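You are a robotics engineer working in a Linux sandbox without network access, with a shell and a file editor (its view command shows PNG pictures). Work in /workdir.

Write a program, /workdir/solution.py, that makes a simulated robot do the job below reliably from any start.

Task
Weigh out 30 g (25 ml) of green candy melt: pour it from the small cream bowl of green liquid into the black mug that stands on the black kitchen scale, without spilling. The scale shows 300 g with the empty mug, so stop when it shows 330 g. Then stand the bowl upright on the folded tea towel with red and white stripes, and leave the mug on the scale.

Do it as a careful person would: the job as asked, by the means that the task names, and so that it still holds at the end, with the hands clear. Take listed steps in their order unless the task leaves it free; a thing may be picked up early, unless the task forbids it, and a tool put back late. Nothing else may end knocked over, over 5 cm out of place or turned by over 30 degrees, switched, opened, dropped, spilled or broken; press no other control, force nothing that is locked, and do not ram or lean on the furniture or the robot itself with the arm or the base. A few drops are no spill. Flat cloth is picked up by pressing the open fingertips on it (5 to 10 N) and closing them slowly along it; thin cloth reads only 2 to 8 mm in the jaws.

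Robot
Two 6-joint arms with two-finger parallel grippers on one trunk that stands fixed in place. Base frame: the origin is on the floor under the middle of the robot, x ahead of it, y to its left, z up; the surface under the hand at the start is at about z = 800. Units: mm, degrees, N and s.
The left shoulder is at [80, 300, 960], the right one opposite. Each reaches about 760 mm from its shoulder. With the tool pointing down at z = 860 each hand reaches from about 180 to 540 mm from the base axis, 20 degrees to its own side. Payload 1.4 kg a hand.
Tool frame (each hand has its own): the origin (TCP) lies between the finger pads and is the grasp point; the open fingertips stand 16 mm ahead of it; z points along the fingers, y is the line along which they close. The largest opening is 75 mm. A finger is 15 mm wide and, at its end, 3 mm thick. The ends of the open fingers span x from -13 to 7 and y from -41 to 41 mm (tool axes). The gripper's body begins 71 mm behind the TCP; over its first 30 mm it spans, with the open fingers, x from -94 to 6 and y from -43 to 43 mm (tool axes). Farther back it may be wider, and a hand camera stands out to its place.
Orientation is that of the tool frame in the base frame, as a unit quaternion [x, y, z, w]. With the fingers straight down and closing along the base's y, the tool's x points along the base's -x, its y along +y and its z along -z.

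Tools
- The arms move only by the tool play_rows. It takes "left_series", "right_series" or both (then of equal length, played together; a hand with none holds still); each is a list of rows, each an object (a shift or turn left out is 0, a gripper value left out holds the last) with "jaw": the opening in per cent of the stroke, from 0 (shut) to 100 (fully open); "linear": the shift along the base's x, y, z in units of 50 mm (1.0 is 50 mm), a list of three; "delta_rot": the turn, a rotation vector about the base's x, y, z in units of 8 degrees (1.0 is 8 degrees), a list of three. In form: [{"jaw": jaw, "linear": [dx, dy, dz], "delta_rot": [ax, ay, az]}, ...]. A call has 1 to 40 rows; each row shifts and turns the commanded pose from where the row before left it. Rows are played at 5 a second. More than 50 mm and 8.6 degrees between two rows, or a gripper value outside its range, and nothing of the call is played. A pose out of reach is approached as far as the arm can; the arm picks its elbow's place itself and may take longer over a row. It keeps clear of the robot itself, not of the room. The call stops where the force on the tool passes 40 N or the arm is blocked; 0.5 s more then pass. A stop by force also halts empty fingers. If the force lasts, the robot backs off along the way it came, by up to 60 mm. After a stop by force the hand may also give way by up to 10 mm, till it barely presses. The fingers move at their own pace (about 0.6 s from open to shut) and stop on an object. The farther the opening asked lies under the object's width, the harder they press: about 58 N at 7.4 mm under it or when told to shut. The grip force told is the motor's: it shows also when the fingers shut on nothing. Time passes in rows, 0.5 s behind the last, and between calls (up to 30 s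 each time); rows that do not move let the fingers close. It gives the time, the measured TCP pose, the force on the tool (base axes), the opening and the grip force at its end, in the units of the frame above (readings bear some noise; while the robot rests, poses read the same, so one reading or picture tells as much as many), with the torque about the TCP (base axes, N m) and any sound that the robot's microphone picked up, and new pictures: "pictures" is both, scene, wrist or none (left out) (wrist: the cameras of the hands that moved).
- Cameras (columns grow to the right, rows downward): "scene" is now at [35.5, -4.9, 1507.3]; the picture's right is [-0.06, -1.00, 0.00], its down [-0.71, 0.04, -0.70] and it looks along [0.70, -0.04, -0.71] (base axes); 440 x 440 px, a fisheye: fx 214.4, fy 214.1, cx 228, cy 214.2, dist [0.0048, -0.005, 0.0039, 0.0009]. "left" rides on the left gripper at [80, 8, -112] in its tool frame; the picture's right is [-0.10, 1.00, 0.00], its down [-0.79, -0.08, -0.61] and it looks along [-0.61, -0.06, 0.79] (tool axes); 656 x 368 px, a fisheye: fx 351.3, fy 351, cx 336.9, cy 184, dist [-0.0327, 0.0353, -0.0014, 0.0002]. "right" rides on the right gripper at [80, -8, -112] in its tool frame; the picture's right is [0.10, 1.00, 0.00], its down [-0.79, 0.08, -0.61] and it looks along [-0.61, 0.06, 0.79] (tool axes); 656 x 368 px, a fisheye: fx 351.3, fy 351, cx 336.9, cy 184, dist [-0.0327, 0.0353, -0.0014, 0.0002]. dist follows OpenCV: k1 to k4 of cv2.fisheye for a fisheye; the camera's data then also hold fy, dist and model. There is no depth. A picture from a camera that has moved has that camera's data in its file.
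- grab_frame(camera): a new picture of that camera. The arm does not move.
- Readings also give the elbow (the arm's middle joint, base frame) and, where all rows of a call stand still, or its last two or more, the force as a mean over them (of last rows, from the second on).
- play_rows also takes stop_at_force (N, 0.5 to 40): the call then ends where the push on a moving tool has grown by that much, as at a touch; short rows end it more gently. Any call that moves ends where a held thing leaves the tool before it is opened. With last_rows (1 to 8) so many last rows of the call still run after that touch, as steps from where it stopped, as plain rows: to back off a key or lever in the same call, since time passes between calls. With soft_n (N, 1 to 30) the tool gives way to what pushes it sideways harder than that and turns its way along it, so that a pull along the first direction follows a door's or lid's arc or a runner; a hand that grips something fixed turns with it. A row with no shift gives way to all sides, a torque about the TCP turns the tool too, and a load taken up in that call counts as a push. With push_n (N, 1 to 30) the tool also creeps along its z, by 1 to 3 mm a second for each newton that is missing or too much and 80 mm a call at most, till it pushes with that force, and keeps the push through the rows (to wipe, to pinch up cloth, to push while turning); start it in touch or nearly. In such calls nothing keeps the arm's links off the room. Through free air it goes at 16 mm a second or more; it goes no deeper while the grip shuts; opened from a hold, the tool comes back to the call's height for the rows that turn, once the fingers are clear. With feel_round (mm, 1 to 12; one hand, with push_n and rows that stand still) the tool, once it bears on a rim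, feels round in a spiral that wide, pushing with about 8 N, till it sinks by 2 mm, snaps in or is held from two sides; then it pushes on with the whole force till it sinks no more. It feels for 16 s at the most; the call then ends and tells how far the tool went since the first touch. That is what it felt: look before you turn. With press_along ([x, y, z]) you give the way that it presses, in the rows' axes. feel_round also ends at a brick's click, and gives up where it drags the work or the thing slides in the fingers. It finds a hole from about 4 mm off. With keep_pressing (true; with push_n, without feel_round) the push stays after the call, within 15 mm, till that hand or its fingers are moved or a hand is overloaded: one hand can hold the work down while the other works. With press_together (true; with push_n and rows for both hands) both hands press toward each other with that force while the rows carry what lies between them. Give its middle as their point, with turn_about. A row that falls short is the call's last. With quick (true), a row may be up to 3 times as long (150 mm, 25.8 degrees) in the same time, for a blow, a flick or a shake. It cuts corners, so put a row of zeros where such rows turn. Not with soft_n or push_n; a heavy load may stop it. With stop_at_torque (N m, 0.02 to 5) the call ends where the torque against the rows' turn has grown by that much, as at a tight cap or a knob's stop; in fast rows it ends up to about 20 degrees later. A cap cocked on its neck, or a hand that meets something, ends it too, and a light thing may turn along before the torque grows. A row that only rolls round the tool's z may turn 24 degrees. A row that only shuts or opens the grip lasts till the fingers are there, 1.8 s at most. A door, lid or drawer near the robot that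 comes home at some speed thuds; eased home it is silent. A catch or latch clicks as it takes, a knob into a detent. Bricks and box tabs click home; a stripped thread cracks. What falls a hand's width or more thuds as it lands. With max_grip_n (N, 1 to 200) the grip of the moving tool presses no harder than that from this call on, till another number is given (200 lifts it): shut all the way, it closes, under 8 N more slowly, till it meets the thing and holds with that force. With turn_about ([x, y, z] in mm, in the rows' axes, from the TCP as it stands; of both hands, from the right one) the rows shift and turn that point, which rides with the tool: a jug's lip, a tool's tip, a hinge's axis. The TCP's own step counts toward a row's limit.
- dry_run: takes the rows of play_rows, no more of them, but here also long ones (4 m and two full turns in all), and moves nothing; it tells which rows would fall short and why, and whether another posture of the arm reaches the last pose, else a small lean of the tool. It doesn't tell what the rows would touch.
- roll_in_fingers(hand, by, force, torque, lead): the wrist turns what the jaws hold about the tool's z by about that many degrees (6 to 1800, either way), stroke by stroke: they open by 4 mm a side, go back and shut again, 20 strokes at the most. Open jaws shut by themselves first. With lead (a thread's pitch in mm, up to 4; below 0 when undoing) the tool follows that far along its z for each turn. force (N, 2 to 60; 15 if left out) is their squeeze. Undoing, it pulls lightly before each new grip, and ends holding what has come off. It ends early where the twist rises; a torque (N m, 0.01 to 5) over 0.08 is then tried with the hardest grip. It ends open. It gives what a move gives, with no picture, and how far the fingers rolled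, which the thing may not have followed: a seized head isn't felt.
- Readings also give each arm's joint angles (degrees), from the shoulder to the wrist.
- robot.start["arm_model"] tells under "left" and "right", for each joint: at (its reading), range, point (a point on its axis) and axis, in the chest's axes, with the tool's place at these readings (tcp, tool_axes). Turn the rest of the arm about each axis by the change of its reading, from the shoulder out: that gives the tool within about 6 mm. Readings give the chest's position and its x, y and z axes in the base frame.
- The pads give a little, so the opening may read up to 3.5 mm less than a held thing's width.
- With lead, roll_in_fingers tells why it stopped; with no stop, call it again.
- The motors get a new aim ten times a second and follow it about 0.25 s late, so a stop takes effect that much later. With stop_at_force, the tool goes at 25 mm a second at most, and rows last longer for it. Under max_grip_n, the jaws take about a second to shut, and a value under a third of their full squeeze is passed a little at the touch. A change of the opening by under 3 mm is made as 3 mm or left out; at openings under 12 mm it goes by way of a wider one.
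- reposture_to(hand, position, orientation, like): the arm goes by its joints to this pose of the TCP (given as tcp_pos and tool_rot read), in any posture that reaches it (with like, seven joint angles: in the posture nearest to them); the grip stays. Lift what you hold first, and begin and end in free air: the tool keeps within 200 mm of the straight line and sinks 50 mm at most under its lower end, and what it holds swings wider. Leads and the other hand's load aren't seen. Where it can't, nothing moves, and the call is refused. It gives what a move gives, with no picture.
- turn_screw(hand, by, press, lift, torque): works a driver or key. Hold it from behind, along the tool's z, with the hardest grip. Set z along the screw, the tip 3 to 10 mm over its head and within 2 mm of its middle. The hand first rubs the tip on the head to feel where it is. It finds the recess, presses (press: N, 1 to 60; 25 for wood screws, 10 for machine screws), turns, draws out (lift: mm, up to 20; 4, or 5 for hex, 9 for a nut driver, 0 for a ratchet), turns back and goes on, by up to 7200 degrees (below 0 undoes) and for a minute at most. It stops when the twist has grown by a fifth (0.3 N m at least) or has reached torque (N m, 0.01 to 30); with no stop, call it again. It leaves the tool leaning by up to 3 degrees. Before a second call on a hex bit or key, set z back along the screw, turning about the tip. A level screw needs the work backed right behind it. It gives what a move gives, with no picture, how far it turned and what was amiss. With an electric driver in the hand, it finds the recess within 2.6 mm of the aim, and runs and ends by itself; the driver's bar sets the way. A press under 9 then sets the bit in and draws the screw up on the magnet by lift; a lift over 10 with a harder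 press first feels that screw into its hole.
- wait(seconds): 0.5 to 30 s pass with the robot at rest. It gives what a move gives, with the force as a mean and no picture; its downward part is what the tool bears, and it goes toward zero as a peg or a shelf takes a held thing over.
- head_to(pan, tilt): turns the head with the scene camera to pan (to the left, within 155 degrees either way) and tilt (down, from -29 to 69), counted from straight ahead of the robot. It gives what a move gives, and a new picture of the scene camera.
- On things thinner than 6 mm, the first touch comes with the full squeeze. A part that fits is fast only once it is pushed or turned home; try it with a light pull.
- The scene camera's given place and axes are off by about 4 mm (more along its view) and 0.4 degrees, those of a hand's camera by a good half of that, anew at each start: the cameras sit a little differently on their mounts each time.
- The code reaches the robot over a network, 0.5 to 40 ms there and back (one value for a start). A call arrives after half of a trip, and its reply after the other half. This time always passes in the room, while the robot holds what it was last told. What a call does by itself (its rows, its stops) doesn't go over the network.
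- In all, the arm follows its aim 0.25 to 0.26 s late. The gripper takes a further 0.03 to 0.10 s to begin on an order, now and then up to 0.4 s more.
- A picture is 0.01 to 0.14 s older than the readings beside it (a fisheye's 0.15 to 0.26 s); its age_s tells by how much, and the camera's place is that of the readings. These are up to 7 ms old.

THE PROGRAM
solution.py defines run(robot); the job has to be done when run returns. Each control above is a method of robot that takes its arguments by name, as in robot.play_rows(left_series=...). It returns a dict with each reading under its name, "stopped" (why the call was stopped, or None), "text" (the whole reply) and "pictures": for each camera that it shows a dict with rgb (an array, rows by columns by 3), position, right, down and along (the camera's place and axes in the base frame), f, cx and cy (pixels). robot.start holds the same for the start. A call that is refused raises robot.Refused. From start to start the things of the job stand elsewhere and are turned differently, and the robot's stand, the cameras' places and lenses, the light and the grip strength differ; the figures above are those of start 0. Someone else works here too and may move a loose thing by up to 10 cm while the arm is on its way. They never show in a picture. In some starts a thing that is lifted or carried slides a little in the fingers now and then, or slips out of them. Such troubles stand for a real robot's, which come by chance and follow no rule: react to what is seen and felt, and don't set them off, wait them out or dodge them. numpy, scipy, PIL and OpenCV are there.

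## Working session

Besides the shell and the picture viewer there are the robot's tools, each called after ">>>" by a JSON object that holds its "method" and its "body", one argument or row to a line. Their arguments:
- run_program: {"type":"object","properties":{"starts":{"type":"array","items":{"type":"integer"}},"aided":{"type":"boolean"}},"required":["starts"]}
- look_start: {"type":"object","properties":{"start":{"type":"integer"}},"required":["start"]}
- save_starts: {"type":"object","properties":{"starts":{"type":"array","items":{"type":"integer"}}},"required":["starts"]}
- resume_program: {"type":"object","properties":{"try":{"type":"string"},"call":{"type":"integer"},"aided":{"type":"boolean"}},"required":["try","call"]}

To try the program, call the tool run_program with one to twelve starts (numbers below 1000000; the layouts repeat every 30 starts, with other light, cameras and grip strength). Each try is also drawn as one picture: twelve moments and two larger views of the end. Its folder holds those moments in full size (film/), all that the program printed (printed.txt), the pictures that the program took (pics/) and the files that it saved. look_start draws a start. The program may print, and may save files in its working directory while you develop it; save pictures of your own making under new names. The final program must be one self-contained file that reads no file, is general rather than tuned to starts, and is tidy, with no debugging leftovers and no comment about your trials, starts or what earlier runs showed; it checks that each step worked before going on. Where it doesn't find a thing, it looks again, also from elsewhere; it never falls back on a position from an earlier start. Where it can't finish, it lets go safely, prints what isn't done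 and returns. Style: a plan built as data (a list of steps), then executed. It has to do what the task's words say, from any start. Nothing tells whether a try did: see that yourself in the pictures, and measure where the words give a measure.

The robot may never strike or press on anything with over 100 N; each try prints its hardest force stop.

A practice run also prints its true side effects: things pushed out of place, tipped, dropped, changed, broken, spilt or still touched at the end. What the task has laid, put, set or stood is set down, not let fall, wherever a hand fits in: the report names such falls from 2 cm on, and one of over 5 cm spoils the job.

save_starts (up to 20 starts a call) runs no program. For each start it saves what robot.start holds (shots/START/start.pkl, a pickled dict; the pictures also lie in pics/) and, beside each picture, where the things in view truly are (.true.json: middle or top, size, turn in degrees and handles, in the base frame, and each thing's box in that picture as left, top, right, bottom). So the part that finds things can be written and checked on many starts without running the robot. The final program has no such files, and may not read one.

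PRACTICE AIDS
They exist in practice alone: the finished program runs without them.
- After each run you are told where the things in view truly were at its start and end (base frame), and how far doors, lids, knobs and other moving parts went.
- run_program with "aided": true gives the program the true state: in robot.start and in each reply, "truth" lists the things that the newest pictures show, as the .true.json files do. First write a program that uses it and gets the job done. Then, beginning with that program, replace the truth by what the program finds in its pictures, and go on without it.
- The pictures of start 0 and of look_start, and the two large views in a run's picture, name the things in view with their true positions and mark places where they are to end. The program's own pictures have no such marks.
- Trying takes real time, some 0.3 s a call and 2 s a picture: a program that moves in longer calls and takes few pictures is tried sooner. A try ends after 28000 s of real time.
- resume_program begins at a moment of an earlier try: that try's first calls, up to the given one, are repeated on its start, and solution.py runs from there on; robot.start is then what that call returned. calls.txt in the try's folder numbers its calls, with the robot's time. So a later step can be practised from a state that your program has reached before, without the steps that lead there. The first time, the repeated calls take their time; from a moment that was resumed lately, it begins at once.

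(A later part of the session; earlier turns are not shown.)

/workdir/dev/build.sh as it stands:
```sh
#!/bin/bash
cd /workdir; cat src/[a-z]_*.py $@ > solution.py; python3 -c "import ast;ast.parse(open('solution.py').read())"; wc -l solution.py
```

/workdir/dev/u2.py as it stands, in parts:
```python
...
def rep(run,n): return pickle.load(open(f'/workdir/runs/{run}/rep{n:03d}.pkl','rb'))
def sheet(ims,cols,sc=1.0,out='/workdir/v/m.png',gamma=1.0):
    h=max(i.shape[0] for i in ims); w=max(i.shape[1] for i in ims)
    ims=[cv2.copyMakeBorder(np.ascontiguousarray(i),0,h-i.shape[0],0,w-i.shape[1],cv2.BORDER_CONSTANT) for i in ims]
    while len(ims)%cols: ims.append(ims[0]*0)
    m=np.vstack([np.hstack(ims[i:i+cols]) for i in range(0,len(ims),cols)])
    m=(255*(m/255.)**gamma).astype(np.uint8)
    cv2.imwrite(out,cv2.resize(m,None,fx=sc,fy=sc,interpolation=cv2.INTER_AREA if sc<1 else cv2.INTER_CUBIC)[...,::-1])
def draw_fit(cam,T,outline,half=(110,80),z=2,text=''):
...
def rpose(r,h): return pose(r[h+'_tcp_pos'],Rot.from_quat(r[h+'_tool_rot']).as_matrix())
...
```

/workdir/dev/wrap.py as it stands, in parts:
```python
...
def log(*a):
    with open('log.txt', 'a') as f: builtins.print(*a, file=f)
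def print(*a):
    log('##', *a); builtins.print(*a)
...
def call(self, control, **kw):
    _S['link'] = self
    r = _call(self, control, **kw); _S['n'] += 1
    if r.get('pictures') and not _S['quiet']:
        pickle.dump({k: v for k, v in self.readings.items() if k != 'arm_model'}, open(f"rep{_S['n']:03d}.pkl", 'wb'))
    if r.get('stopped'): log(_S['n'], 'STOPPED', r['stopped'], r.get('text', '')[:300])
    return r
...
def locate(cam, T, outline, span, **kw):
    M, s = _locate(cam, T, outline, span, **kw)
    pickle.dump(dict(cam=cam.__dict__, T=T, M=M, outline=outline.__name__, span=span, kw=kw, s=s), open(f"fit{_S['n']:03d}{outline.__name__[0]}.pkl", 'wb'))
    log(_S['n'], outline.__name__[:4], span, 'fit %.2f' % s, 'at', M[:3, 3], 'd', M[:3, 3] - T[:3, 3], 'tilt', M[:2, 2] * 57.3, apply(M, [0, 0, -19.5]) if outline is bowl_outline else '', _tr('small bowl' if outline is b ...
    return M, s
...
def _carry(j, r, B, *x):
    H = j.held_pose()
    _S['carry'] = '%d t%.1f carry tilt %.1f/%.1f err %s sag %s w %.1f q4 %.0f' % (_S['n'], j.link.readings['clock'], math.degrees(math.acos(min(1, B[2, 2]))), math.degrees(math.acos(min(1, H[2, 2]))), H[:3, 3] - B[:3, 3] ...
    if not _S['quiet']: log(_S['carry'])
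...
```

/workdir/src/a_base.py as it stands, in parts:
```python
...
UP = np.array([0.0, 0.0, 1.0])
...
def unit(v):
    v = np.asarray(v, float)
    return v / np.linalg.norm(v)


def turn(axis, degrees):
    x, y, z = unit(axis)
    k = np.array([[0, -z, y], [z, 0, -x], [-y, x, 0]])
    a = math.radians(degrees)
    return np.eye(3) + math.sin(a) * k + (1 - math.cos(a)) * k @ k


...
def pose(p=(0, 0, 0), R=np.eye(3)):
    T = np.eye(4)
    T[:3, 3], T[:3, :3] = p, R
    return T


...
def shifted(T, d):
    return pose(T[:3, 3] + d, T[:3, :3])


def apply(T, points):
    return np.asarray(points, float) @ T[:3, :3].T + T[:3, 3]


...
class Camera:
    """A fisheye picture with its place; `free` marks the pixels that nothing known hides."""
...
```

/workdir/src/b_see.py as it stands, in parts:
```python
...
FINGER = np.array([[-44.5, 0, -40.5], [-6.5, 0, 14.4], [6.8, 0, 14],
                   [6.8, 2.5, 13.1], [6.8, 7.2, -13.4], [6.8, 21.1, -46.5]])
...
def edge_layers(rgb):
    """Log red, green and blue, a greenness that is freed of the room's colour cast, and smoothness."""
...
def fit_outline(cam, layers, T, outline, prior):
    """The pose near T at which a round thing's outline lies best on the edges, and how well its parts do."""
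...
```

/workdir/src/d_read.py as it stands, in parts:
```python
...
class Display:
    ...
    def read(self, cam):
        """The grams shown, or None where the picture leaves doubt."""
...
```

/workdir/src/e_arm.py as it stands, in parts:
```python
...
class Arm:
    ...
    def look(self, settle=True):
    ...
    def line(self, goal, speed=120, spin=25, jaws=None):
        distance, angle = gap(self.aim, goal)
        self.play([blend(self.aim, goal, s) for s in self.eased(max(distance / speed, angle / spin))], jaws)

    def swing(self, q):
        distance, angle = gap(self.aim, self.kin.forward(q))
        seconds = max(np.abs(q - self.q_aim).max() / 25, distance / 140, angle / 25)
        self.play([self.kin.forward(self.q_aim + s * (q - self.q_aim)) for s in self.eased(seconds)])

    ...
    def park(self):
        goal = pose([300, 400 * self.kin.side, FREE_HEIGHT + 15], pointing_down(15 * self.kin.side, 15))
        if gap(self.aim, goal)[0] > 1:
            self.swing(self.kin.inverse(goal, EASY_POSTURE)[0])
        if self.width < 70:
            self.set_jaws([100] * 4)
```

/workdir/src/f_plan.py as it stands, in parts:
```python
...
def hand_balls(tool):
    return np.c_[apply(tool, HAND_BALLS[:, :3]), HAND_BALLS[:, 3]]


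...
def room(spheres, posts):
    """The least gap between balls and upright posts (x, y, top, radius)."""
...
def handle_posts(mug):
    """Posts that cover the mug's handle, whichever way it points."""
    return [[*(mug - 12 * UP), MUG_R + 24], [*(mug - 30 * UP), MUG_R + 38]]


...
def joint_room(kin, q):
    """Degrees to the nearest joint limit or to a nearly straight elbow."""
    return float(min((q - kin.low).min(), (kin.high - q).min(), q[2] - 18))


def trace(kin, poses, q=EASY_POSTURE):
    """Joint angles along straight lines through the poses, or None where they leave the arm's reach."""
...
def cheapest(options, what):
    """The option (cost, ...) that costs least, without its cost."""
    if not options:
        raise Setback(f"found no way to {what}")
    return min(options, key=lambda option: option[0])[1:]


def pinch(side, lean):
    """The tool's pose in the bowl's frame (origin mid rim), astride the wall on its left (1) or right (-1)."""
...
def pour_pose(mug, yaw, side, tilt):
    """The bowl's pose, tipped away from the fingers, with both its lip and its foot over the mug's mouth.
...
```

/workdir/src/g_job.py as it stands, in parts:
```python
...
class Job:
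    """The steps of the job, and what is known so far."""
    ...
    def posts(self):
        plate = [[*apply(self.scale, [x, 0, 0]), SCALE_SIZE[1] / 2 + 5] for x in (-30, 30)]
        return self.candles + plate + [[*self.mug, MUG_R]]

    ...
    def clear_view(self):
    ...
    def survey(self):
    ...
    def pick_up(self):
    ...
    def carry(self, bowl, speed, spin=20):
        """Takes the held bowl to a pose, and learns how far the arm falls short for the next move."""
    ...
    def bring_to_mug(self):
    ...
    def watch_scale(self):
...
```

```bash
cd /workdir; for r in 012_start1 012_start12 012_start20 012_start2; do echo == $r; tail -42 runs/$r/printed.txt | cut -c1-70 | paste -sd'|' | cut -c1-1500; done; echo; tail -70 runs/013_start2/log.txt | cut -c1-60 | paste -sd'|' | cut -c1-2500
```

```text
== 012_start1
lean 50|hover 12 err [-1.1 -0.1  0.8] lag [ 0.2  0.9 -0.5 -0.2  0.5  0.2] q4 4|hover 14 bowl [-1.7 -0.6 -3.4] tilt [ 2.  -0.9] score 0.65 off [-15.1 |lean 50|down 15 err [-0.2  0.4 -0.4] lag [-0.   1.2 -1.1  0.5 -0.3 -0.1] q4 40|trim 17 bowl [ 0.7 -0.4 -3.2] tilt [ 1.7 -0.9] score 0.62 off [-2.6  0|trim 20 bowl [ 1.   0.3 -3.6] tilt [ 1.7 -0.8] score 0.60 off [-5.7 -0|nudge 21 err [ 2.9 -1.3  2.2] lag [-0.   1.  -0.7  0.3  0.6 -0.2] q4 3|trim 23 bowl [ 2.8  1.  -4.4] tilt [ 3.1 -0.8] score 0.81 off [ 0.5 -1|trim 26 bowl [ 2.7  0.9 -4.1] tilt [ 2.8 -0.9] score 0.79 off [-1.   0|shut 27 err [-1.2  0.5 -1.5] lag [-0.1  0.8 -0.8  0.5  0.3 -0.1] q4 38|before [  4.9 -38.1   7.9] [-42.9 -16.1 -34.4]|held 29 score 0.64 in tool [  7.  -36.2   3.9] [-42.8 -15.8 -34.7] wor|rise [ 1.5  0.9 23. ] [ 0.1 -1.1 -0.1]|lift 32 score 0.80 in tool [  8.2 -36.3  17.8] [-47.4 -22.3 -23.2] wor|[(np.float64(48.99584397806008), 12, array([ 31.7, -25.8, 149. ,  22.6|over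 35 err [ -3.9   8.3 -11.9] lag [ 0.2  0.  -1.1 -1.6 -0.6  0.1] q4|over 36 err [-3.8  6.  -6.5] lag [ 0.1  0.2 -0.5 -1.6 -0.4 -0. ] q4 79|over 40 score 0.71 in tool [  8.7 -36.   16.2] [-45.6 -22.5 -26.4] wor|tilt 10 42 62.3 10.2 [ 431.8 -124.7  944.5] [[[434.0, -129.0, 939.0], |tilt 14 44 64.4 14.3 [ 432.2 -124.2  944.9] [[[435.0, -129.0, 941.0], |tilt 18 46 66.5 18.0 [ 432.4 -124.4  946.9] [[[435.0, -129.0, 942.0], |tilt 22 48 71.5 21.9 [ 432.7 -123.3  946.9] [[[435.0, -128.0, 942.0], |tilt 26 50 76.5 26.0 [ 432.7 -123.4  947.8] [[[43
== 012_start12
look 11 bowl [-5.3 -2.4  2.5] tilt [0.8 0.2] score 0.78 off [-92.   57|lean 62|hover 12 err [ 1.7 -1.1  2.8] lag [ 0.1  0.6  0.4 -0.6  0.2  0.2] q4 4|hover 14 bowl [ 1.5 -0.8 -0.2] tilt [2.6 0.6] score 0.73 off [-18.2   |lean 62|down 15 err [-3.  1.  1.] lag [-0.4  0.7  0.   0.4 -0.8  0.3] q4 23 F |trim 17 bowl [2.3 2.6 0.7] tilt [2.3 0.1] score 0.79 off [-4.3 -1.6  2|trim 20 bowl [0.4 2.9 0.9] tilt [1.6 0.4] score 0.78 off [ -5.6   0.3 |nudge 21 err [ 0.7 -0.2  1.3] lag [-0.3 -1.9  2.3 -1.6 -0.3 -0.2] q4 2|trim 23 bowl [1.1 3.1 1.7] tilt [ 2.2 -0. ] score 0.79 off [-0.1 -0.4 |shut 24 err [-0.3 -0.1  6.4] lag [-0.1 -1.2  2.4 -2.4  0.2  0. ] q4 21|before [  8.7 -36.6   3.1] [-48.6 -16.8 -25.2]|held 26 score 0.61 in tool [ 11.4 -36.2  12.4] [-53.9 -14.3 -13.1] wor|rise [ 6.2 -2.  51.5] [-0.9 -3.7 -0.4]|lift 29 score 0.45 in tool [ 13.8 -35.9   5.4] [-49.4 -21.6 -19.5] wor|[(np.float64(49.097550941596374), 7, array([ 30.7, -12.9, 137.6,  21.3|over 32 err [ -1.8   5.9 -23.7] lag [ 0.1 -1.6 -0.1 -2.2 -0.9  0.3] q4|over 33 err [ -2.6   5.7 -14.8] lag [ 0.2 -0.8  0.  -2.2 -0.2  0.1] q4|over 37 score 0.63 in tool [ 10.5 -36.1  11.2] [-52.  -23.1  -6.9] wor|tilt 10 39 61.3 10.0 [479.1 -75.5 942.2] [[[484.0, -78.0, 935.0], 141.|tilt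 14 41 63.4 13.4 [479.2 -76.5 942.8] [[[484.0, -79.0, 935.0], 141.|tilt 18 43 65.4 17.4 [479.1 -76.3 943.3] [[[483.0, -79.0, 936.0], 141.|tilt 22 45 70.4 21.3 [479.2 -76.1 943.8] [[[484.0, -78.0, 937.0], 141.|tilt 26 47 75.3 25.6 [478.9 -74.8 944.7] [[[483.0
== 012_start20
hover 12 err [1.  1.  1.1] lag [ 0.1  0.7  0.  -0.5  0.4 -0.2] q4 50 F|hover 14 bowl [-0.4  1.4  0.7] tilt [8.7 1.9] score 0.68 off [-16.9 -1|lean 62|down 15 err [-8.2 -4.4 -2.7] lag [-0.2  0.6 -0.2  0.3  0.4  0.3] q4 19|trim 17 bowl [ 2.2 -1.3  0.6] tilt [3.1 1.3] score 0.75 off [-9.7 -5.4|nudge 18 err [-1.8 -0.8 -8. ] lag [-0.1 -1.5  1.1 -1.3  0.2 -0.3] q4 3|trim 20 bowl [1.5 0.1 2.7] tilt [1.5 0.7] score 0.64 off [ 0.  -2.2 -8|nudge 21 err [1.  1.6 2.5] lag [-0.  -1.4  1.1 -0.9 -0.2  0.3] q4 40 F|trim 23 bowl [0.7 1.8 2.5] tilt [1.8 0.2] score 0.74 off [1.7 0.5 2.8]|trim 26 bowl [1.  1.2 2.4] tilt [1.7 0. ] score 0.72 off [-1.4 -0.6  0|shut 27 err [-0.9  1.1  1.3] lag [-0.1 -1.2  0.9 -0.4 -0.2  0.3] q4 40|before [ 7.9 37.7  4.2] [-48.4  15.7 -26.2]|held 29 score 0.71 in tool [ 6.7 35.6  7.9] [-48.7  16.3 -25.4] world |rise [ 1.6  0.4 32.9] [ 0.9 -2.1  0.2]|lift 32 score 0.71 in tool [ 6.7 35.7  7.2] [-47.9  16.8 -26.6] world |[(55.01246077052196, 2, array([ 44.2,  31. ,  81.6,  38.5,  70.7, -25.|over 35 err [ -4.2  -0.4 -15.8] lag [-0.3 -1.2 -0.1 -1.8 -1.  -0.1] q4|over 36 err [-5.2 -0.5 -9.5] lag [-0.  -0.4 -0.1 -1.9 -0.3 -0.2] q4 12|over 40 score 0.76 in tool [ 7.2 35.3  9.5] [-47.9  18.8 -25.3] world |tilt 10 42 64.0 10.4 [ 500.9 -218.2  940.5] [[[504.0, -221.0, 940.0], |tilt 14 44 66.0 14.4 [ 499.9 -219.1  937.2] [[[503.0, -221.0, 936.0], |tilt 18 46 68.1 18.4 [ 501.  -219.9  937.7] [[[504.0, -222.0, 937.0], |tilt 22 48 73.0 22.4 [ 500.4 -220.6  937.5] [[[504.0, -223.0
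== 012_start2
lean 38|hover 12 err [1.  0.6 0.4] lag [ 0.1  0.8 -0.6  0.4  0.1  0.4] q4 68 F|hover 14 bowl [-4.3  1.6  1.4] tilt [0.7 1.2] score 0.64 off [-13.   -|lean 38|down 15 err [-0.2 -1.3 -0. ] lag [-0.   1.  -0.9  0.3 -0.  -0.5] q4 63|trim 17 bowl [-4.8  0.4  1.7] tilt [0.3 1.1] score 0.52 off [ 0.4 -0. |trim 20 bowl [-4.2  0.6  1.7] tilt [0.5 0.9] score 0.54 off [-3.   0.7|trim 23 bowl [-10.   -2.5   4.1] tilt [0.5 1.5] score 0.51 off [-1.3  |trim 26 bowl [-4.2  0.4  1.5] tilt [0.1 1.3] score 0.54 off [ 1.  -3.4|trim 29 bowl [-5.   1.4  1.9] tilt [0.4 0.6] score 0.50 off [-0.5 -0.7|shut 30 err [-1.5  0.8  1.2] lag [-0.1  0.5 -0.   0.3  0.   0. ] q4 62|before [ 4.4 37.7 11.4] [-33.5  15.  -44. ]|held 32 score 0.58 in tool [ 5.  35.6 10. ] [-31.6  16.1 -45. ] world |rise [ 0.8 -1.6 20.3] [ 0.6 -0.9  0.1]|lift 35 score 0.52 in tool [ 5.6 35.8 11. ] [-31.3  17.2 -44.8] world |[(50.85465801962134, 4, array([71.1, 29.6, 85. , 31.2, 90.6,  6.5]), 4|over 38 err [-1.6 -1.2 -5. ] lag [-0.2 -0.4 -0.3 -0.1 -1.   0. ] q4 12|over 39 err [-5.3  0.3 -5.4] lag [ 0.2 -0.3 -0.4 -1.  -0.2  0.1] q4 12|over 43 score 0.52 in tool [ 6.5 35.7 13. ] [-29.8  16.5 -46.1] world |tilt 10 45 69.1 10.1 [ 343.4 -317.   949.3] [[[348.0, -319.0, 945.0], |tilt 14 47 71.2 14.2 [ 342.4 -317.6  947.9] [[[347.0, -320.0, 944.0], |tilt 18 49 73.4 18.2 [ 341.7 -317.6  947.9] [[[346.0, -320.0, 944.0], |tilt 22 51 78.5 22.2 [ 341.2 -317.3  949.5] [[[346.0, -319.0, 946.0], |tilt 26 53 83.6 26.2 [ 341.5 -317.7  949.6] [[[346.0

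right -1 38 [[[650.0, -77.0, 820.0], 27.0, 0]]|look 11 bowl [-6.4  1.9  1.4] tilt [0.7 0.8] score 0.68 off |lean 38|hover 12 err [0.  0.3 1. ] lag [ 0.2  0.9 -0.6  0.2  0.4  0.|hover 14 bowl [-5.1  1.6  1.8] tilt [0.6 1.5] score 0.63 off|lean 38|down 15 err [ 0.9 -0.4 -0.6] lag [ 0.1  0.7 -0.5 -0.4  0.2 -|trim 17 bowl [-10.4  -2.    3.6] tilt [0.8 1.8] score 0.49 o|nudge 18 err [ 0.5 -0.6 -4.4] lag [-0.2 -1.4  0.7 -0.6 -0.5 |trim 20 bowl [-13.8   0.8   5.3] tilt [0.4 0.4] score 0.50 o|trim 23 bowl [-4.6 -1.2  2.8] tilt [0.2 0.9] score 0.47 off |trim 26 bowl [-4.7 -0.3  2.7] tilt [0.2 0.6] score 0.48 off |shut 27 err [-1.4 -0.3  2.2] lag [-0.1 -0.8  0.1 -0.  -0.  -|before [ 5.3 37.4 12. ] [-34.7  15.8 -42.8]|held 29 score 0.51 in tool [ 6.4 35.4 10.5] [-33.7  14.8 -43|rise [ 2.4 -0.5 30.3] [ 0.5 -2.   0.4]|lift 32 score 0.50 in tool [ 6.4 36.2 12.6] [-32.8  17.1 -43|[(50.99263128268605, 4, array([71.1, 29.6, 85. , 31.2, 90.6,|over 35 err [-0.2 -1.9 -5.4] lag [-0.4 -1.   0.2 -0.3 -1.6 -|over 36 err [-4.1  0.1 -5.3] lag [-0.1 -0.8  0.2 -1.3 -0.6  |over 40 score 0.52 in tool [ 8.  35.7 14.6] [-33.7  17.5 -42|18 t 69.3-70.0 tilt 18.3 [[[351.0, -320.0, 952.0], 27.0, 19]|26 t 73.1-88.1 tilt 26.2 [[[352.0, -320.0, 955.0], 25.0, 27]|12 t 90.7-95.0 tilt 12.7 [[[353.0, -317.0, 959.0], 27.0, 14]|30 t 98.9-102.0 tilt 30.0 [[[353.0, -321.0, 955.0], 24.0, 31|12 t 104.8-109.0 tilt 12.7 [[[354.0, -318.0, 957.0], 27.0, 1|29 t 112.8-123.0 tilt 29.0 [[[353.0, -320.0, 955.0], 25.0, 3|24 t 125.0-129.4 tilt 24.4 [[[353.0, -319.0, 955.0], 26.0, 2|37 t 132.4-134.0 tilt 37.0 [[[353.0, -320.0, 958.0], 23.0, 3|15 t 137.0-141.3 tilt 15.4 [[[355.0, -318.0, 958.0], 26.0, 1|poured 72 score 0.42 in tool [ 9.8 34.6  7.7] [-31.5  17.3 -|[[[353.0, -268.0, 865.0], -90.0, 0]]|set 40 78 err [-2.6 -3.6 -1.1] lag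 [-0.2  0.2  0.3 -1.7 -0.8|[[[300.0, 50.0, 863.0], 66.0, 4]]|set 15 80 err [-2.1 -3.7 -1.2] lag [-0.2  0.2  0.3 -1.7 -0.7|[[[300.0, 50.0, 837.0], 66.0, 4]]|set 8 82 err [-0.5 -1.   4.1] lag [-0.3  0.7  0.4 -1.3 -0.7 |[[[302.0, 53.0, 837.0], 67.0, 3]]|set 1 84 err [0.9 1.7 9.1] lag [-0.1  1.2  0.5 -0.9 -0.2  0.|[[[304.0, 56.0, 836.0], 67.0, 1]]|set -6 86 err [ 2.8  4.7 14.9] lag [-0.   1.7  0.9 -0.8  0.3|[[[306.0, 60.0, 837.0], 67.0, 2]]|set -13 88 err [ 5.6  9.1 21.1] lag [-0.1  2.1  1.2 -0.2  0.|[[[308.0, 64.0, 837.0], 68.0, 2]]|[[[310.0, 61.0, 836.0], 61.0, 0]]
```

```bash
cd /workdir; cat > dev/x1.py <<'E'

def into_mug(job, arm, tag):
    kin = arm.kin; axes = turn([0, 1, 0], 10) @ np.array([[0, 0, 1], [-1, 0, 0], [0, -1, 0]])
    for slope in (88, 66):
        opts = []
        for bearing, roll in itertools.product(range(90, 181, 15), range(0, 360, 30)):
            sight = turn(UP, kin.side * bearing + 180) @ turn([0, 1, 0], slope)
            tool = pose(job.mug - 45 * UP - 215 * sight[:, 0], sight @ turn([1, 0, 0], roll) @ axes) @ np.linalg.inv(arm.mount)
            path = room(hand_balls(tool), job.posts() + handle_posts(job.mug)) > 12 and trace(kin, [tool]) 
            if path and trace(kin, [shifted(tool, 40 * UP)]): opts.append((-joint_room(kin, path[0]), tool))
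        if not opts: log('no view', slope); continue
        tool = cheapest(opts, 'x')[0]
        arm.swing(trace(kin, [shifted(tool, 40 * UP)])[0]); arm.line(tool, 60)
        cams = [arm.look(), arm.look(False), arm.look(False)]
        pickle.dump([c.__dict__ for c in cams], open(f'mug_{tag}_{slope}.pkl', 'wb'))
        arm.line(shifted(tool, 40 * UP), 60)
    arm.park()

def sample_scale(job, n):
    for i in range(n):
        job.link.call('wait', seconds=0.5); log('t', job.link.readings['clock'], job.display.read(job.viewer.look(False)))

def run(robot):
    job = Job(robot); job.clear_view(); job.survey()
    job.pick_up(); other = next(a for a in job.arms if a is not job.holder)
    job.clear_view(); into_mug(job, other, 0)
    for k, tilts in enumerate(([14, 20, 24, 27, 30], [26, 32, 38, 44, 50, 55, 60, 60, 60, 60])):
        job.bring_to_mug()
        for _ in range(3):
            try: job.watch_scale(); break
            except Setback: pass
        for t in tilts:
            job.carry(job.pour_pose(t), 30, 8); sample_scale(job, 2)
        job.carry(shifted(job.pour_pose(8), 5 * UP), 60, 25); sample_scale(job, 8)
        job.link.call('wait', seconds=20); sample_scale(job, 1)
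        job.clear_view(); into_mug(job, other, k + 1)
E
dev/build.sh dev/wrap.py dev/x1.py
```

```text
1346 solution.py
```

>>> {"method": "run_program", "body": {
  "starts": [2,26,23],
  "aided": true
}}

```text
start 2: the program ran to its end; ended at 252 s after 168 calls; force stops 0; side effects: melt bowl is still touched; picture: runs/015_start2/film.png
truly, at the start (base frame, mm): small bowl middle [650.0, -77.0, 820.0], turned 27.0 degrees; mug middle [353.0, -268.0, 865.0], turned -90.0 degrees; folded tea towel middle [300.0, 51.0, 808.0], turned 122.0 degrees; right eye of the bomb middle [374.0, 293.0, 866.0], turned -136.0 degrees; left eye of the bomb middle [372.0, 311.0, 866.0], turned -99.0 degrees; chocolate bomb with eyes middle [376.0, 303.0, 833.0], turned -110.0 degrees; paper case of the bomb with eyes middle [375.0, 300.0, 814.0], turned -90.0 degrees; short flameless candle middle [648.0, -288.0, 875.0], turned -50.0 degrees; food brush middle [265.0, 300.0, 803.0], turned -90.0 degrees; kitchen scale middle [335.0, -250.0, 809.0], turned -90.0 degrees; round piping nozzle middle [472.0, -494.0, 814.0], turned -4.0 degrees; remote off button middle [516.0, 470.0, 815.0], slid to -0.0 (shut 0.0, open 2.0); grass piping nozzle middle [551.0, -494.0, 814.0], turned -177.0 degrees; candle remote middle [530.0, 470.0, 807.0], turned -90.0 degrees; remote on button middle [551.0, 470.0, 815.0], slid to -0.0 (shut 0.0, open 2.0); candy eye middle [631.0, -498.0, 806.0], turned 40.0 degrees
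truly, at the end (base frame, mm): small bowl middle [415.0, -487.0, 1009.0], turned 7.0 degrees; mug middle [353.0, -268.0, 865.0], turned -90.0 degrees; folded tea towel middle [300.0, 51.0, 808.0], turned 122.0 degrees; chocolate bomb with eyes middle [376.0, 303.0, 833.0], turned -110.0 degrees; paper case of the bomb with eyes middle [375.0, 300.0, 814.0], turned -90.0 degrees; food brush middle [265.0, 300.0, 803.0], turned -90.0 degrees; round piping nozzle middle [472.0, -494.0, 814.0], turned -4.0 degrees; round-tip piping bag middle [469.0, -588.0, 820.0]; grass piping nozzle middle [551.0, -494.0, 814.0], turned -177.0 degrees; grass-tip piping bag middle [552.0, -588.0, 821.0]; candle remote middle [530.0, 470.0, 807.0], turned -90.0 degrees; kitchen scale tare button middle [249.0, -305.0, 819.0], slid to -0.0 (shut 0.0, open 2.0); sponge middle [495.0, 620.0, 816.0]; eye dish middle [655.0, -510.0, 807.0], turned -90.0 degrees; kitchen scale middle [335.0, -250.0, 809.0], turned -90.0 degrees; paper case middle [665.0, -635.0, 814.0], turned -90.0 degrees
truly, parts that move: remote off button slides from 0 (shut) to 2 (open) mm: -0 at the start, -0 to -0 on the way, -0 at the end; remote on button slides from 0 (shut) to 2 (open) mm: -0 at the start, -0 to -0 on the way, -0 at the end; kitchen scale tare button slides from 0 (shut) to 2 (open) mm: -0 at the start, -0 to -0 on the way, -0 at the end

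start 26: the program ran to its end; ended at 374 s after 224 calls; force stops 0; side effects: melt bowl is still touched; picture: runs/015_start26/film.png
truly, at the start (base frame, mm): small bowl middle [595.0, 45.0, 820.0], turned -158.0 degrees; mug middle [403.0, -168.0, 865.0], turned -90.0 degrees; folded tea towel middle [320.0, 150.0, 808.0], turned -81.0 degrees; right eye of the bomb middle [424.0, 393.0, 866.0], turned -136.0 degrees; left eye of the bomb middle [422.0, 411.0, 866.0], turned -99.0 degrees; chocolate bomb with eyes middle [426.0, 403.0, 833.0], turned -110.0 degrees; paper case of the bomb with eyes middle [425.0, 400.0, 814.0], turned -90.0 degrees; food brush middle [315.0, 400.0, 803.0], turned -90.0 degrees; kitchen scale tare button middle [299.0, -205.0, 819.0], slid to -0.0 (shut 0.0, open 2.0); kitchen scale middle [385.0, -150.0, 809.0], turned -90.0 degrees; round piping nozzle middle [522.0, -394.0, 814.0], turned -4.0 degrees; round-tip piping bag middle [519.0, -488.0, 820.0]; grass piping nozzle middle [601.0, -394.0, 814.0], turned -177.0 degrees; skeleton hand ornament middle [648.0, 218.0, 821.0], turned -90.0 degrees; grass-tip piping bag middle [602.0, -488.0, 821.0]; short flameless candle middle [698.0, -188.0, 875.0], turned -50.0 degrees
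truly, at the end (base frame, mm): small bowl middle [420.0, -484.0, 990.0], turned -177.0 degrees; mug middle [403.0, -168.0, 865.0], turned -90.0 degrees; folded tea towel middle [320.0, 150.0, 808.0], turned -81.0 degrees; food brush middle [315.0, 400.0, 803.0], turned -90.0 degrees; chocolate bomb with eyes middle [426.0, 403.0, 833.0], turned -110.0 degrees; paper case of the bomb with eyes middle [425.0, 400.0, 814.0], turned -90.0 degrees; round-tip piping bag middle [519.0, -488.0, 820.0]; round piping nozzle middle [522.0, -394.0, 814.0], turned -4.0 degrees; grass-tip piping bag middle [602.0, -488.0, 821.0]; grass piping nozzle middle [601.0, -394.0, 814.0], turned -177.0 degrees; teaspoon middle [580.0, -670.0, 807.0], turned 0.0 degrees; candy eye middle [681.0, -398.0, 806.0], turned 40.0 degrees; candy eye middle [693.0, -429.0, 806.0], turned -100.0 degrees; kitchen scale tare button middle [299.0, -205.0, 819.0], slid to -0.0 (shut 0.0, open 2.0); candy eye middle [690.0, -411.0, 806.0], turned 50.0 degrees; paper case middle [715.0, -535.0, 814.0], turned -90.0 degrees
truly, parts that move: kitchen scale tare button slides from 0 (shut) to 2 (open) mm: -0 at the start, -0 to -0 on the way, -0 at the end; remote off button slides from 0 (shut) to 2 (open) mm: -0 at the start, -0 to -0 on the way, -0 at the end; remote on button slides from 0 (shut) to 2 (open) mm: -0 at the start, -0 to -0 on the way, -0 at the end

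start 23: the program crashed; ended at 21 s after 9 calls; force stops 0; side effects: none; picture: runs/015_start23/film.png
truly, at the start (base frame, mm): small bowl middle [736.0, 156.0, 820.0], turned 61.0 degrees; mug middle [453.0, -68.0, 865.0], turned -90.0 degrees; folded tea towel middle [399.0, 200.0, 808.0], turned 5.0 degrees; round piping nozzle middle [572.0, -294.0, 814.0], turned -4.0 degrees; round-tip piping bag middle [569.0, -388.0, 820.0]; kitchen scale tare button middle [349.0, -105.0, 819.0], slid to -0.0 (shut 0.0, open 2.0); right eye of the bomb middle [474.0, 493.0, 866.0], turned -136.0 degrees; food brush middle [365.0, 500.0, 803.0], turned -90.0 degrees; chocolate bomb with eyes middle [476.0, 503.0, 833.0], turned -110.0 degrees; left eye of the bomb middle [472.0, 511.0, 866.0], turned -99.0 degrees; paper case of the bomb with eyes middle [475.0, 500.0, 814.0], turned -90.0 degrees; kitchen scale middle [435.0, -50.0, 809.0], turned -90.0 degrees; grass piping nozzle middle [651.0, -294.0, 814.0], turned -177.0 degrees; grass-tip piping bag middle [652.0, -388.0, 821.0]; skeleton hand ornament middle [698.0, 318.0, 821.0], turned -90.0 degrees; eye dish middle [755.0, -310.0, 807.0], turned -90.0 degrees
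truly, at the end (base frame, mm): small bowl middle [736.0, 156.0, 820.0], turned 61.0 degrees; mug middle [453.0, -68.0, 865.0], turned -90.0 degrees; folded tea towel middle [399.0, 200.0, 808.0], turned 5.0 degrees; skeleton hand ornament middle [698.0, 318.0, 821.0], turned -90.0 degrees; string lights middle [811.0, 178.0, 810.0]; lace cloth middle [836.0, 180.0, 800.0], its own corners [[538.0, 580.0, 800.0], [538.0, -220.0, 800.0], [1135.0, -220.0, 800.0], [1135.0, 580.0, 800.0]], 100% lying open; bat stopper middle [859.0, 103.0, 934.0], turned -95.0 degrees; potion bottle middle [859.0, 103.0, 858.0], turned -95.0 degrees; tall flameless candle middle [909.0, 215.0, 895.0], turned -90.0 degrees; resin skull middle [884.0, 362.0, 875.0], turned -50.0 degrees; skull stopper middle [856.0, -22.0, 945.0], turned -108.0 degrees; potion bottle middle [856.0, -22.0, 864.0], turned -108.0 degrees; short flameless candle middle [748.0, -88.0, 875.0], turned -50.0 degrees; round-tip piping bag middle [569.0, -388.0, 820.0]; round piping nozzle middle [572.0, -294.0, 814.0], turned -4.0 degrees; kitchen scale tare button middle [349.0, -105.0, 819.0], slid to -0.0 (shut 0.0, open 2.0)
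truly, parts that move: kitchen scale tare button slides from 0 (shut) to 2 (open) mm: -0 at the start, -0 to -0 on the way, -0 at the end
Traceback (most recent call last):
  File "solution.py", line 1335, in run
    job.pick_up(); other = next(a for a in job.arms if a is not job.holder)
    ~~~~~~~~~~~^^
  File "solution.py", line 1007, in pick_up
    bowl = self.sight_bowl(arm, level(self.bowl, yaw), 32)
  File "solution.py", line 999, in sight_bowl
    raise Setback("the bowl does not stand where it was seen")
<run_path>.Setback: the bowl does not stand where it was seen
```

```bash
cd /workdir; for s in 2 26; do echo == $s; grep -v "^[0-9]* \(nudge\|trim\|swing\|set_jaws\)" runs/015_start$s/log.txt | sed -e 's/ err .* w / w /; s/carry tilt//' | cut -c1-140 | awk '/^t /{printf "%s:%s ", $2, $3; next} {print}' | tail -n +8; ls runs/015_start$s/mug*; done; cat runs/015_start23/log.txt
```

```text
== 2
23 t45.3  0.0/3.1 w 4.0 q4 55
24 t46.8  0.0/3.3 w 4.0 q4 68
25 t55.1  0.0/1.8 w 3.6 q4 93
no view 88
no view 66
26 t58.8  0.0/1.5 w 3.6 q4 105
27 t60.5  6.0/6.2 w 3.6 q4 115
28 t61.9  6.0/6.3 w 3.6 q4 118
30 bowl 12 fit 0.40 at [ 326.9 -362.6  992.6] d [-4.  -2.   2.5] tilt [-0.4  6.5] [ 327.  -364.9  973.2] [([337.0, -362.0, 969.0], 36.0, 8)]
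30 mug_ 30 fit 0.90 at [ 349.3 -248.3  908.4] d [-0.7 -4.3 -4.6] tilt [-0.5  1.2]  [([353.0, -268.0, 865.0], -90.0, 0)]
31 t66.9  6.0/6.7 w 3.6 q4 125
34 -> 300
36 -> 300
37 t79.0  14.0/14.3 w 3.6 q4 126
80.0:300 81.1:300 42 t82.9  20.0/20.0 w 3.6 q4 126
84.0:300 85.1:300 47 t86.5  24.0/23.9 w 3.6 q4 125
87.6:300 88.7:300 52 t90.0  27.0/27.0 w 3.6 q4 124
91.0:310 92.1:312 57 t93.3  30.0/29.8 w 3.6 q4 123
94.4:322 95.5:323 62 t97.6  8.0/8.8 w 3.6 q4 124
98.6:319 99.7:319 100.8:319 102.0:319 103.1:319 104.2:319 105.4:319 106.5:319 128.2:319 83 t136.7  0.0/1.6 w 3.6 q4 115
84 t141.3  0.0/1.8 w 3.6 q4 93
no view 88
no view 66
85 t145.2  0.0/1.1 w 3.6 q4 107
86 t147.0  6.0/5.9 w 3.6 q4 116
87 t148.5  6.0/6.0 w 3.6 q4 119
89 bowl 12 fit 0.57 at [ 329.9 -364.3  982.7] d [ 2.1  0.6 -2.5] tilt [-2.5  6.7] [ 330.8 -366.5  963.4] [([334.0, -366.0, 964.0], 36.0, 7)]
89 mug_ 30 fit 0.80 at [ 349.3 -248.5  908.4] d [-0.  -0.2  0. ] tilt [-0.5  1.4]  [([353.0, -268.0, 865.0], -90.0, 0)]
90 t153.8  6.0/6.3 w 3.6 q4 125
93 -> 319
95 -> 319
96 t168.6  26.0/26.0 w 3.6 q4 125
169.6:319 170.8:319 101 t172.6  32.0/31.8 w 3.6 q4 124
173.7:326 174.8:327 106 t176.7  38.0/38.0 w 3.6 q4 123
177.8:333 178.9:335 111 t180.8  44.0/43.9 w 3.6 q4 123
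181.8:343 183.0:345 116 t184.8  50.0/49.7 w 3.6 q4 122
185.9:352 187.0:354 121 t188.7  55.0/54.1 w 3.6 q4 121
189.7:357 190.9:359 126 t192.6  60.0/59.3 w 3.6 q4 120
193.6:362 194.8:363 131 t195.6  60.0/59.3 w 3.6 q4 120
196.6:364 197.8:365 136 t198.7  60.0/59.3 w 3.6 q4 120
199.7:360 200.8:360 141 t201.7  60.0/59.3 w 3.6 q4 120
202.8:361 203.9:361 146 t207.8  8.0/8.6 w 3.6 q4 125
208.8:361 210.0:361 211.1:361 212.3:361 213.4:361 214.6:361 215.8:361 216.9:361 238.6:361 167 t247.0  0.0/1.4 w 3.6 q4 115
168 t251.7  0.0/1.2 w 3.6 q4 92
no view 88
no view 66
== 26
24 bowl 10 fit 0.51 at [590.2  45.  851.7] d [-0.2 -0.4  0.2] tilt [-1.9 -1.9] [590.9  45.7 832.2] [([595.0, 45.0, 820.0], -158.0, 1)]
28 bowl 12 fit 0.47 at [590.7  46.4 872.9] d [-2.6  0.8 -0.9] tilt [-4.6 -4.4] [592.3  47.9 853.5] [([596.0, 44.0, 839.0], -153.0, 4)]
29 t50.0  0.0/2.9 w 3.6 q4 50
30 t51.8  0.0/3.2 w 3.6 q4 68
32 t61.9  0.0/1.8 w 2.5 q4 91
no view 66
43 t94.3  0.0/1.5 w 2.0 q4 94
44 t96.0  6.0/6.0 w 2.0 q4 101
45 t97.3  6.0/6.0 w 2.0 q4 104
47 bowl 12 fit 0.31 at [ 416.7 -271.6  971.8] d [  5.7  -5.8 -17.1] tilt [0.6 6.9] [ 416.5 -273.9  952.5] [([418.0, -266.0, 951.0], -135.0, 
47 mug_ 30 fit 0.83 at [ 407.2 -146.8  921.1] d [3.2 1.2 8.1] tilt [-1.6 -0.6]  [([403.0, -168.0, 865.0], -90.0, 0)]
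48 t102.5  6.0/6.6 w 2.0 q4 106
51 -> 300
53 -> 300
54 t115.0  14.0/13.9 w 2.0 q4 106
116.0:300 117.1:300 59 t118.9  20.0/20.0 w 2.0 q4 105
119.9:303 121.0:306 64 t122.4  24.0/23.8 w 2.0 q4 104
123.4:312 124.4:315 69 t125.6  27.0/26.7 w 2.0 q4 104
126.6:321 127.7:323 74 t128.9  30.0/29.7 w 2.0 q4 104
129.9:327 131.0:329 79 t133.0  8.0/9.0 w 2.0 q4 105
134.0:332 135.1:332 136.2:328 137.3:327 138.4:327 139.5:327 140.6:327 141.7:327 163.3:327 100 t171.7  0.0/1.3 w 2.0 q4 99
101 t178.1  0.0/1.2 w 2.0 q4 91
no view 66
112 t210.7  0.0/1.1 w 2.0 q4 91
113 t212.4  6.0/5.7 w 2.0 q4 98
114 t213.8  6.0/5.8 w 2.0 q4 102
116 bowl 12 fit 0.44 at [ 422.1 -263.6  982.4] d [  6.6   1.7 -13.7] tilt [-1.9  6.2] [ 422.7 -265.7  963. ] [([423.0, -266.0, 958.0], -135.
116 mug_ 30 fit 0.83 at [ 407.2 -146.9  921.2] d [ 0.1 -0.1  0.1] tilt [-1.6 -0.8]  [([403.0, -168.0, 865.0], -90.0, 0)]
117 t219.0  6.0/6.3 w 2.0 q4 105
121 -> None
123 -> None
125 -> None
127 -> None
129 -> None
131 -> None
133 -> None
135 -> None
139 -> 327
141 -> 327
142 t263.9  26.0/25.6 w 2.0 q4 105
264.9:327 266.0:327 147 t267.9  32.0/31.6 w 2.0 q4 104
268.9:333 269.9:334 152 t271.7  38.0/37.4 w 2.0 q4 103
272.7:341 273.8:343 157 t275.6  44.0/43.4 w 2.0 q4 102
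276.6:349 277.7:351 162 t279.7  50.0/49.3 w 2.0 q4 101
280.7:355 281.8:356 167 t283.4  55.0/54.3 w 2.0 q4 101
284.4:360 285.4:361 172 t287.1  60.0/58.8 w 2.0 q4 100
288.1:363 289.2:364 177 t290.0  60.0/58.8 w 2.0 q4 100
291.0:365 292.1:366 182 t292.9  60.0/58.8 w 2.0 q4 100
293.9:361 295.0:362 187 t295.8  60.0/58.8 w 2.0 q4 100
296.8:362 297.9:362 192 t301.7  8.0/8.9 w 2.0 q4 106
302.7:362 303.8:362 304.9:362 305.9:362 307.0:362 308.1:362 309.2:362 310.3:362 331.9:362 213 t340.5  0.0/1.4 w 2.0 q4 99
214 t346.9  0.0/1.0 w 2.0 q4 91
no view 66
runs/015_start26/mug_0_88.pkl
runs/015_start26/mug_1_88.pkl
runs/015_start26/mug_2_88.pkl
2 swing left p [299.4 399.1 998.9] lag [0.6 0.9 1.1] q4 106 w 75.0 F [3.5, -0.5, 3.1]
4 swing right p [ 301.2 -400.3  999.8] lag [-1.2  0.3  0.2] q4 105 w 75.0 F [4.4, -2.2, 3.4]
5 survey bowl [734. 162. 839.] mug [452. -44. 913.] towel [387.7 201.8 817. ] scale [438. -44. 818.] [[923.0, 226.0, 987.0, 38.0], [760.0, -82.0, 949.0, 38.0]]
grasp left 46 18
6 swing left p [624.3 218.6 999.8] lag [ 2.2 -1.7 -3.2] q4 64 w 75.0 F [2.4, 1.0, 1.8]
9 bowl 32 fit 0.40 at [731.1 155.1 839. ] d [-2.9 -6.9 -0. ] tilt [ 0.7 -0.8] [730.8 155.4 819.5] [([736.0, 156.0, 820.0], 61.0, 0)]ls: cannot access 'runs/015_start2/mug*': No such file or directory
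```

```bash
cd /workdir; cat >> dev/u2.py <<'E'
def loadfit(run,name):
    d=pickle.load(open(f'/workdir/runs/{run}/fit{name}.pkl','rb')); c=Camera.__new__(Camera); c.__dict__.update(d['cam']); d['cam']=c; return d
E
cat > dev/v2.py <<'E'
exec(open('/workdir/dev/u2.py').read())
ims=[]
for a in sys.argv[1:]:
    run,name=a.split(':'); d=loadfit(run,name); o=globals()[d['outline']]
    ims.append(draw_fit(d['cam'],d['M'],o,half=(150,110) ,z=1,text='%s %.2f'%(a,d['s'])))
sheet(ims,3,1.4,gamma=0.7)
E
python3 dev/v2.py 014_start1:029b 014_start1:035b 014_start1:064b 014_start1:099b 014_start1:242b 015_start23:009b 015_start26:028b 015_start26:047b 014_start2:037b
```

```text
(no output)
```

View /workdir/v/m.png

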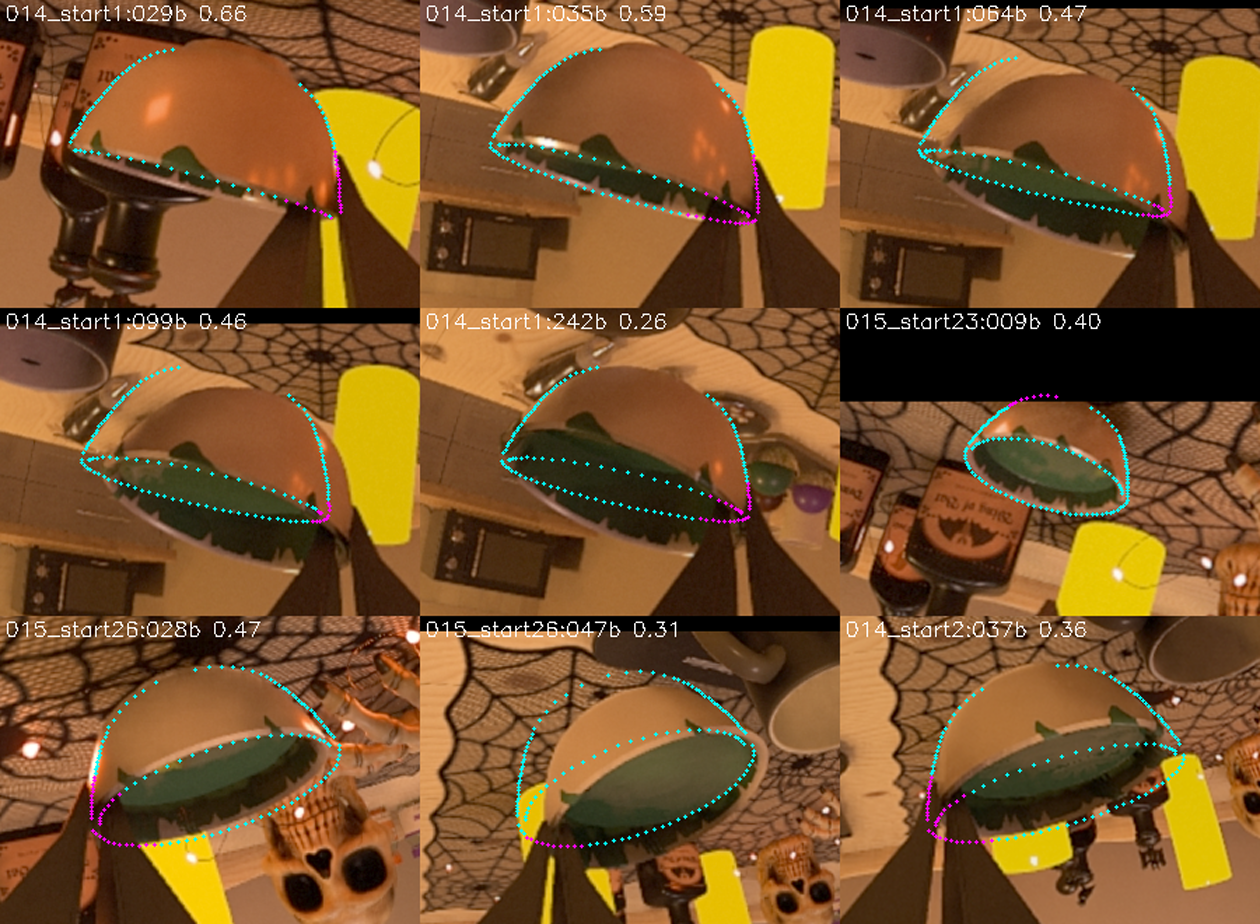

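```bash
cd /workdir; cat > dev/t16.py <<'E'
exec(open('/workdir/dev/u2.py').read())
import time
def held(cam, tool, side, lean):
    base=tool@np.linalg.inv(pinch(side,lean)); layers=edge_layers(cam.rgb); tip=apply(tool,[0,0,8.])
    def prior(M): return np.r_[np.degrees(M[:3,2]-base[:3,2])/25,(M[:3,3]-base[:3,3])/15]
    fits=[]
    for pitch,yaw,out in itertools.product((-8,0,8,16,24),(-10,0,10,20),(0,4)):
        R=turn(tool[:3,1],pitch)@turn(base[:3,2],-side*yaw)
        G=pose(tip-R@tip+out*tool[:3,2],R)@base
        fits.append(fit_outline(cam,layers,G,bowl_outline,prior))
    return max(fits,key=lambda f:f[1])
ims=[]
for run,hand,lean in [('014_start1','left',50),('014_start2','right',38),('015_start2','right',38),('015_start26','right',38)]:
  side=1 if hand=='left' else -1
  for f in sorted(glob.glob(f'runs/{run}/fit*b.pkl')):
    name=f[-8:-4]; d=loadfit(run,name); r=rep(run,int(name[:3]))
    if r[hand+'_width']>10: last=(d,r); continue
    tool=rpose(r,hand); t0=time.time()
    if last:
        B=np.linalg.inv(last[0]['M'])@rpose(last[1],hand); tips=apply(B,FINGER[1:3]); print(run,'before: tips z',tips[:,2],'r',np.hypot(tips[:,0],tips[:,1]),'tangent %.1f'%np.degrees(np.arcsin(unit(np.r_[tips.mean(0)[:2],0])@np.cross(UP,unit(B[:3,1]*[1,1,0])))),'slope %.1f lean %.1f'%(np.degrees(np.arcsin(side*-B[2,1])),np.degrees(np.arctan2(B[2,0]*-1,-B[2,2])))); last=None
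    M,s=held(d['cam'],tool,side,lean); B=np.linalg.inv(M)@tool; tips=apply(B,FINGER[1:3])
    print('  ',name,'t %.0f'%r['clock'],'w',r[hand+'_width'],'fit %.2f'%s,'tips z',tips[:,2],'r',np.hypot(tips[:,0],tips[:,1]),'tangent %.1f'%np.degrees(np.arcsin(unit(np.r_[tips.mean(0)[:2],0])@np.cross(UP,unit(B[:3,1]*[1,1,0])))),'slope %.1f lean %.1f'%(np.degrees(np.arcsin(side*-B[2,1])),np.degrees(np.arctan2(B[2,0]*-1,-B[2,2]))),'tilt %.1f'%np.degrees(np.arccos(M[2,2])),[t['tilt'] for t in r['truth'] if t['name']=='small bowl'],'%.1fs'%(time.time()-t0))
    ims.append(draw_fit(d['cam'],M,bowl_outline,half=(130,95),z=1,text='%s %s %.2f'%(run[2:],name,s)))
sheet(ims,5,1.1,gamma=0.7)
E
python3 dev/t16.py
```

```text
014_start1 before: tips z [ -5.3 -14.8] r [39.3 34.5] tangent -13.1 slope 16.7 lean 49.7
   029b t 45 w 4.8 fit 0.66 tips z [ -8.6 -17.9] r [37.4 31.9] tangent -16.2 slope 18.5 lean 49.3 tilt 3.0 [3] 0.5s
   035b t 59 w 4.5 fit 0.66 tips z [ -8.3 -17.1] r [37.2 32. ] tangent -13.6 slope 19.5 lean 46.0 tilt 8.5 [9] 0.5s
   064b t 115 w 4.2 fit 0.66 tips z [ -8.4 -16.1] r [36.9 32.2] tangent -11.4 slope 19.7 lean 39.4 tilt 11.8 [13] 0.5s
   099b t 179 w 3.5 fit 0.65 tips z [ -6.7 -13.8] r [37.1 33.1] tangent -8.2 slope 19.5 lean 36.3 tilt 13.9 [15] 0.5s
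   242b t 269 w 3.2 fit 0.60 tips z [ -6.1 -12.7] r [37. 33.] tangent -8.8 slope 19.4 lean 33.7 tilt 12.8 [15] 0.5s
014_start2 before: tips z [ -7.3 -14.9] r [38.5 34.6] tangent -9.0 slope 16.6 lean 38.4
   031b t 49 w 3.8 fit 0.64 tips z [ -6.2 -13.5] r [37.8 33.5] tangent -11.7 slope 16.7 lean 37.1 tilt 4.2 [4] 0.5s
   037b t 65 w 2.8 fit 0.60 tips z [ -3.8 -10.4] r [38.1 34.4] tangent -8.8 slope 17.5 lean 33.0 tilt 8.0 [6] 0.5s
   180b t 163 w 2.0 fit 0.66 tips z [-0.8 -7.7] r [38.7 34.6] tangent -9.8 slope 19.0 lean 34.6 tilt 4.0 [3] 0.5s
015_start2 before: tips z [ -8.4 -15.9] r [38.4 34.6] tangent -9.1 slope 16.4 lean 37.7
   022b t 41 w 4.0 fit 0.58 tips z [ -8.7 -15.9] r [37.1 32.4] tangent -13.6 slope 17.6 lean 36.1 tilt 3.9 [3] 0.5s
   030b t 63 w 3.6 fit 0.57 tips z [ -9.2 -15.6] r [36.7 32. ] tangent -13.3 slope 18.9 lean 32.2 tilt 9.7 [8] 0.5s
   089b t 150 w 3.6 fit 0.59 tips z [ -8.3 -14.8] r [36.7 32.4] tangent -11.2 slope 18.4 lean 32.6 tilt 8.9 [7] 0.5s
015_start26 before: tips z [ -7.3 -14.5] r [38.  34.5] tangent -6.4 slope 17.9 lean 36.1
   028b t 45 w 3.9 fit 0.58 tips z [ -7.3 -18.5] r [44.9 40.7] tangent 26.0 slope 29.7 lean 76.7 tilt 34.2 [4] 0.5s
   047b t 98 w 2.0 fit 0.52 tips z [ -8.2 -13.4] r [38.8 32.6] tangent -22.8 slope 18.3 lean 25.7 tilt 10.4 [11] 0.5s
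   116b t 215 w 2.0 fit 0.44 tips z [-3.7 -9.7] r [39.8 34. ] tangent -19.6 slope 18.6 lean 29.9 tilt 7.7 [10] 0.5s
```

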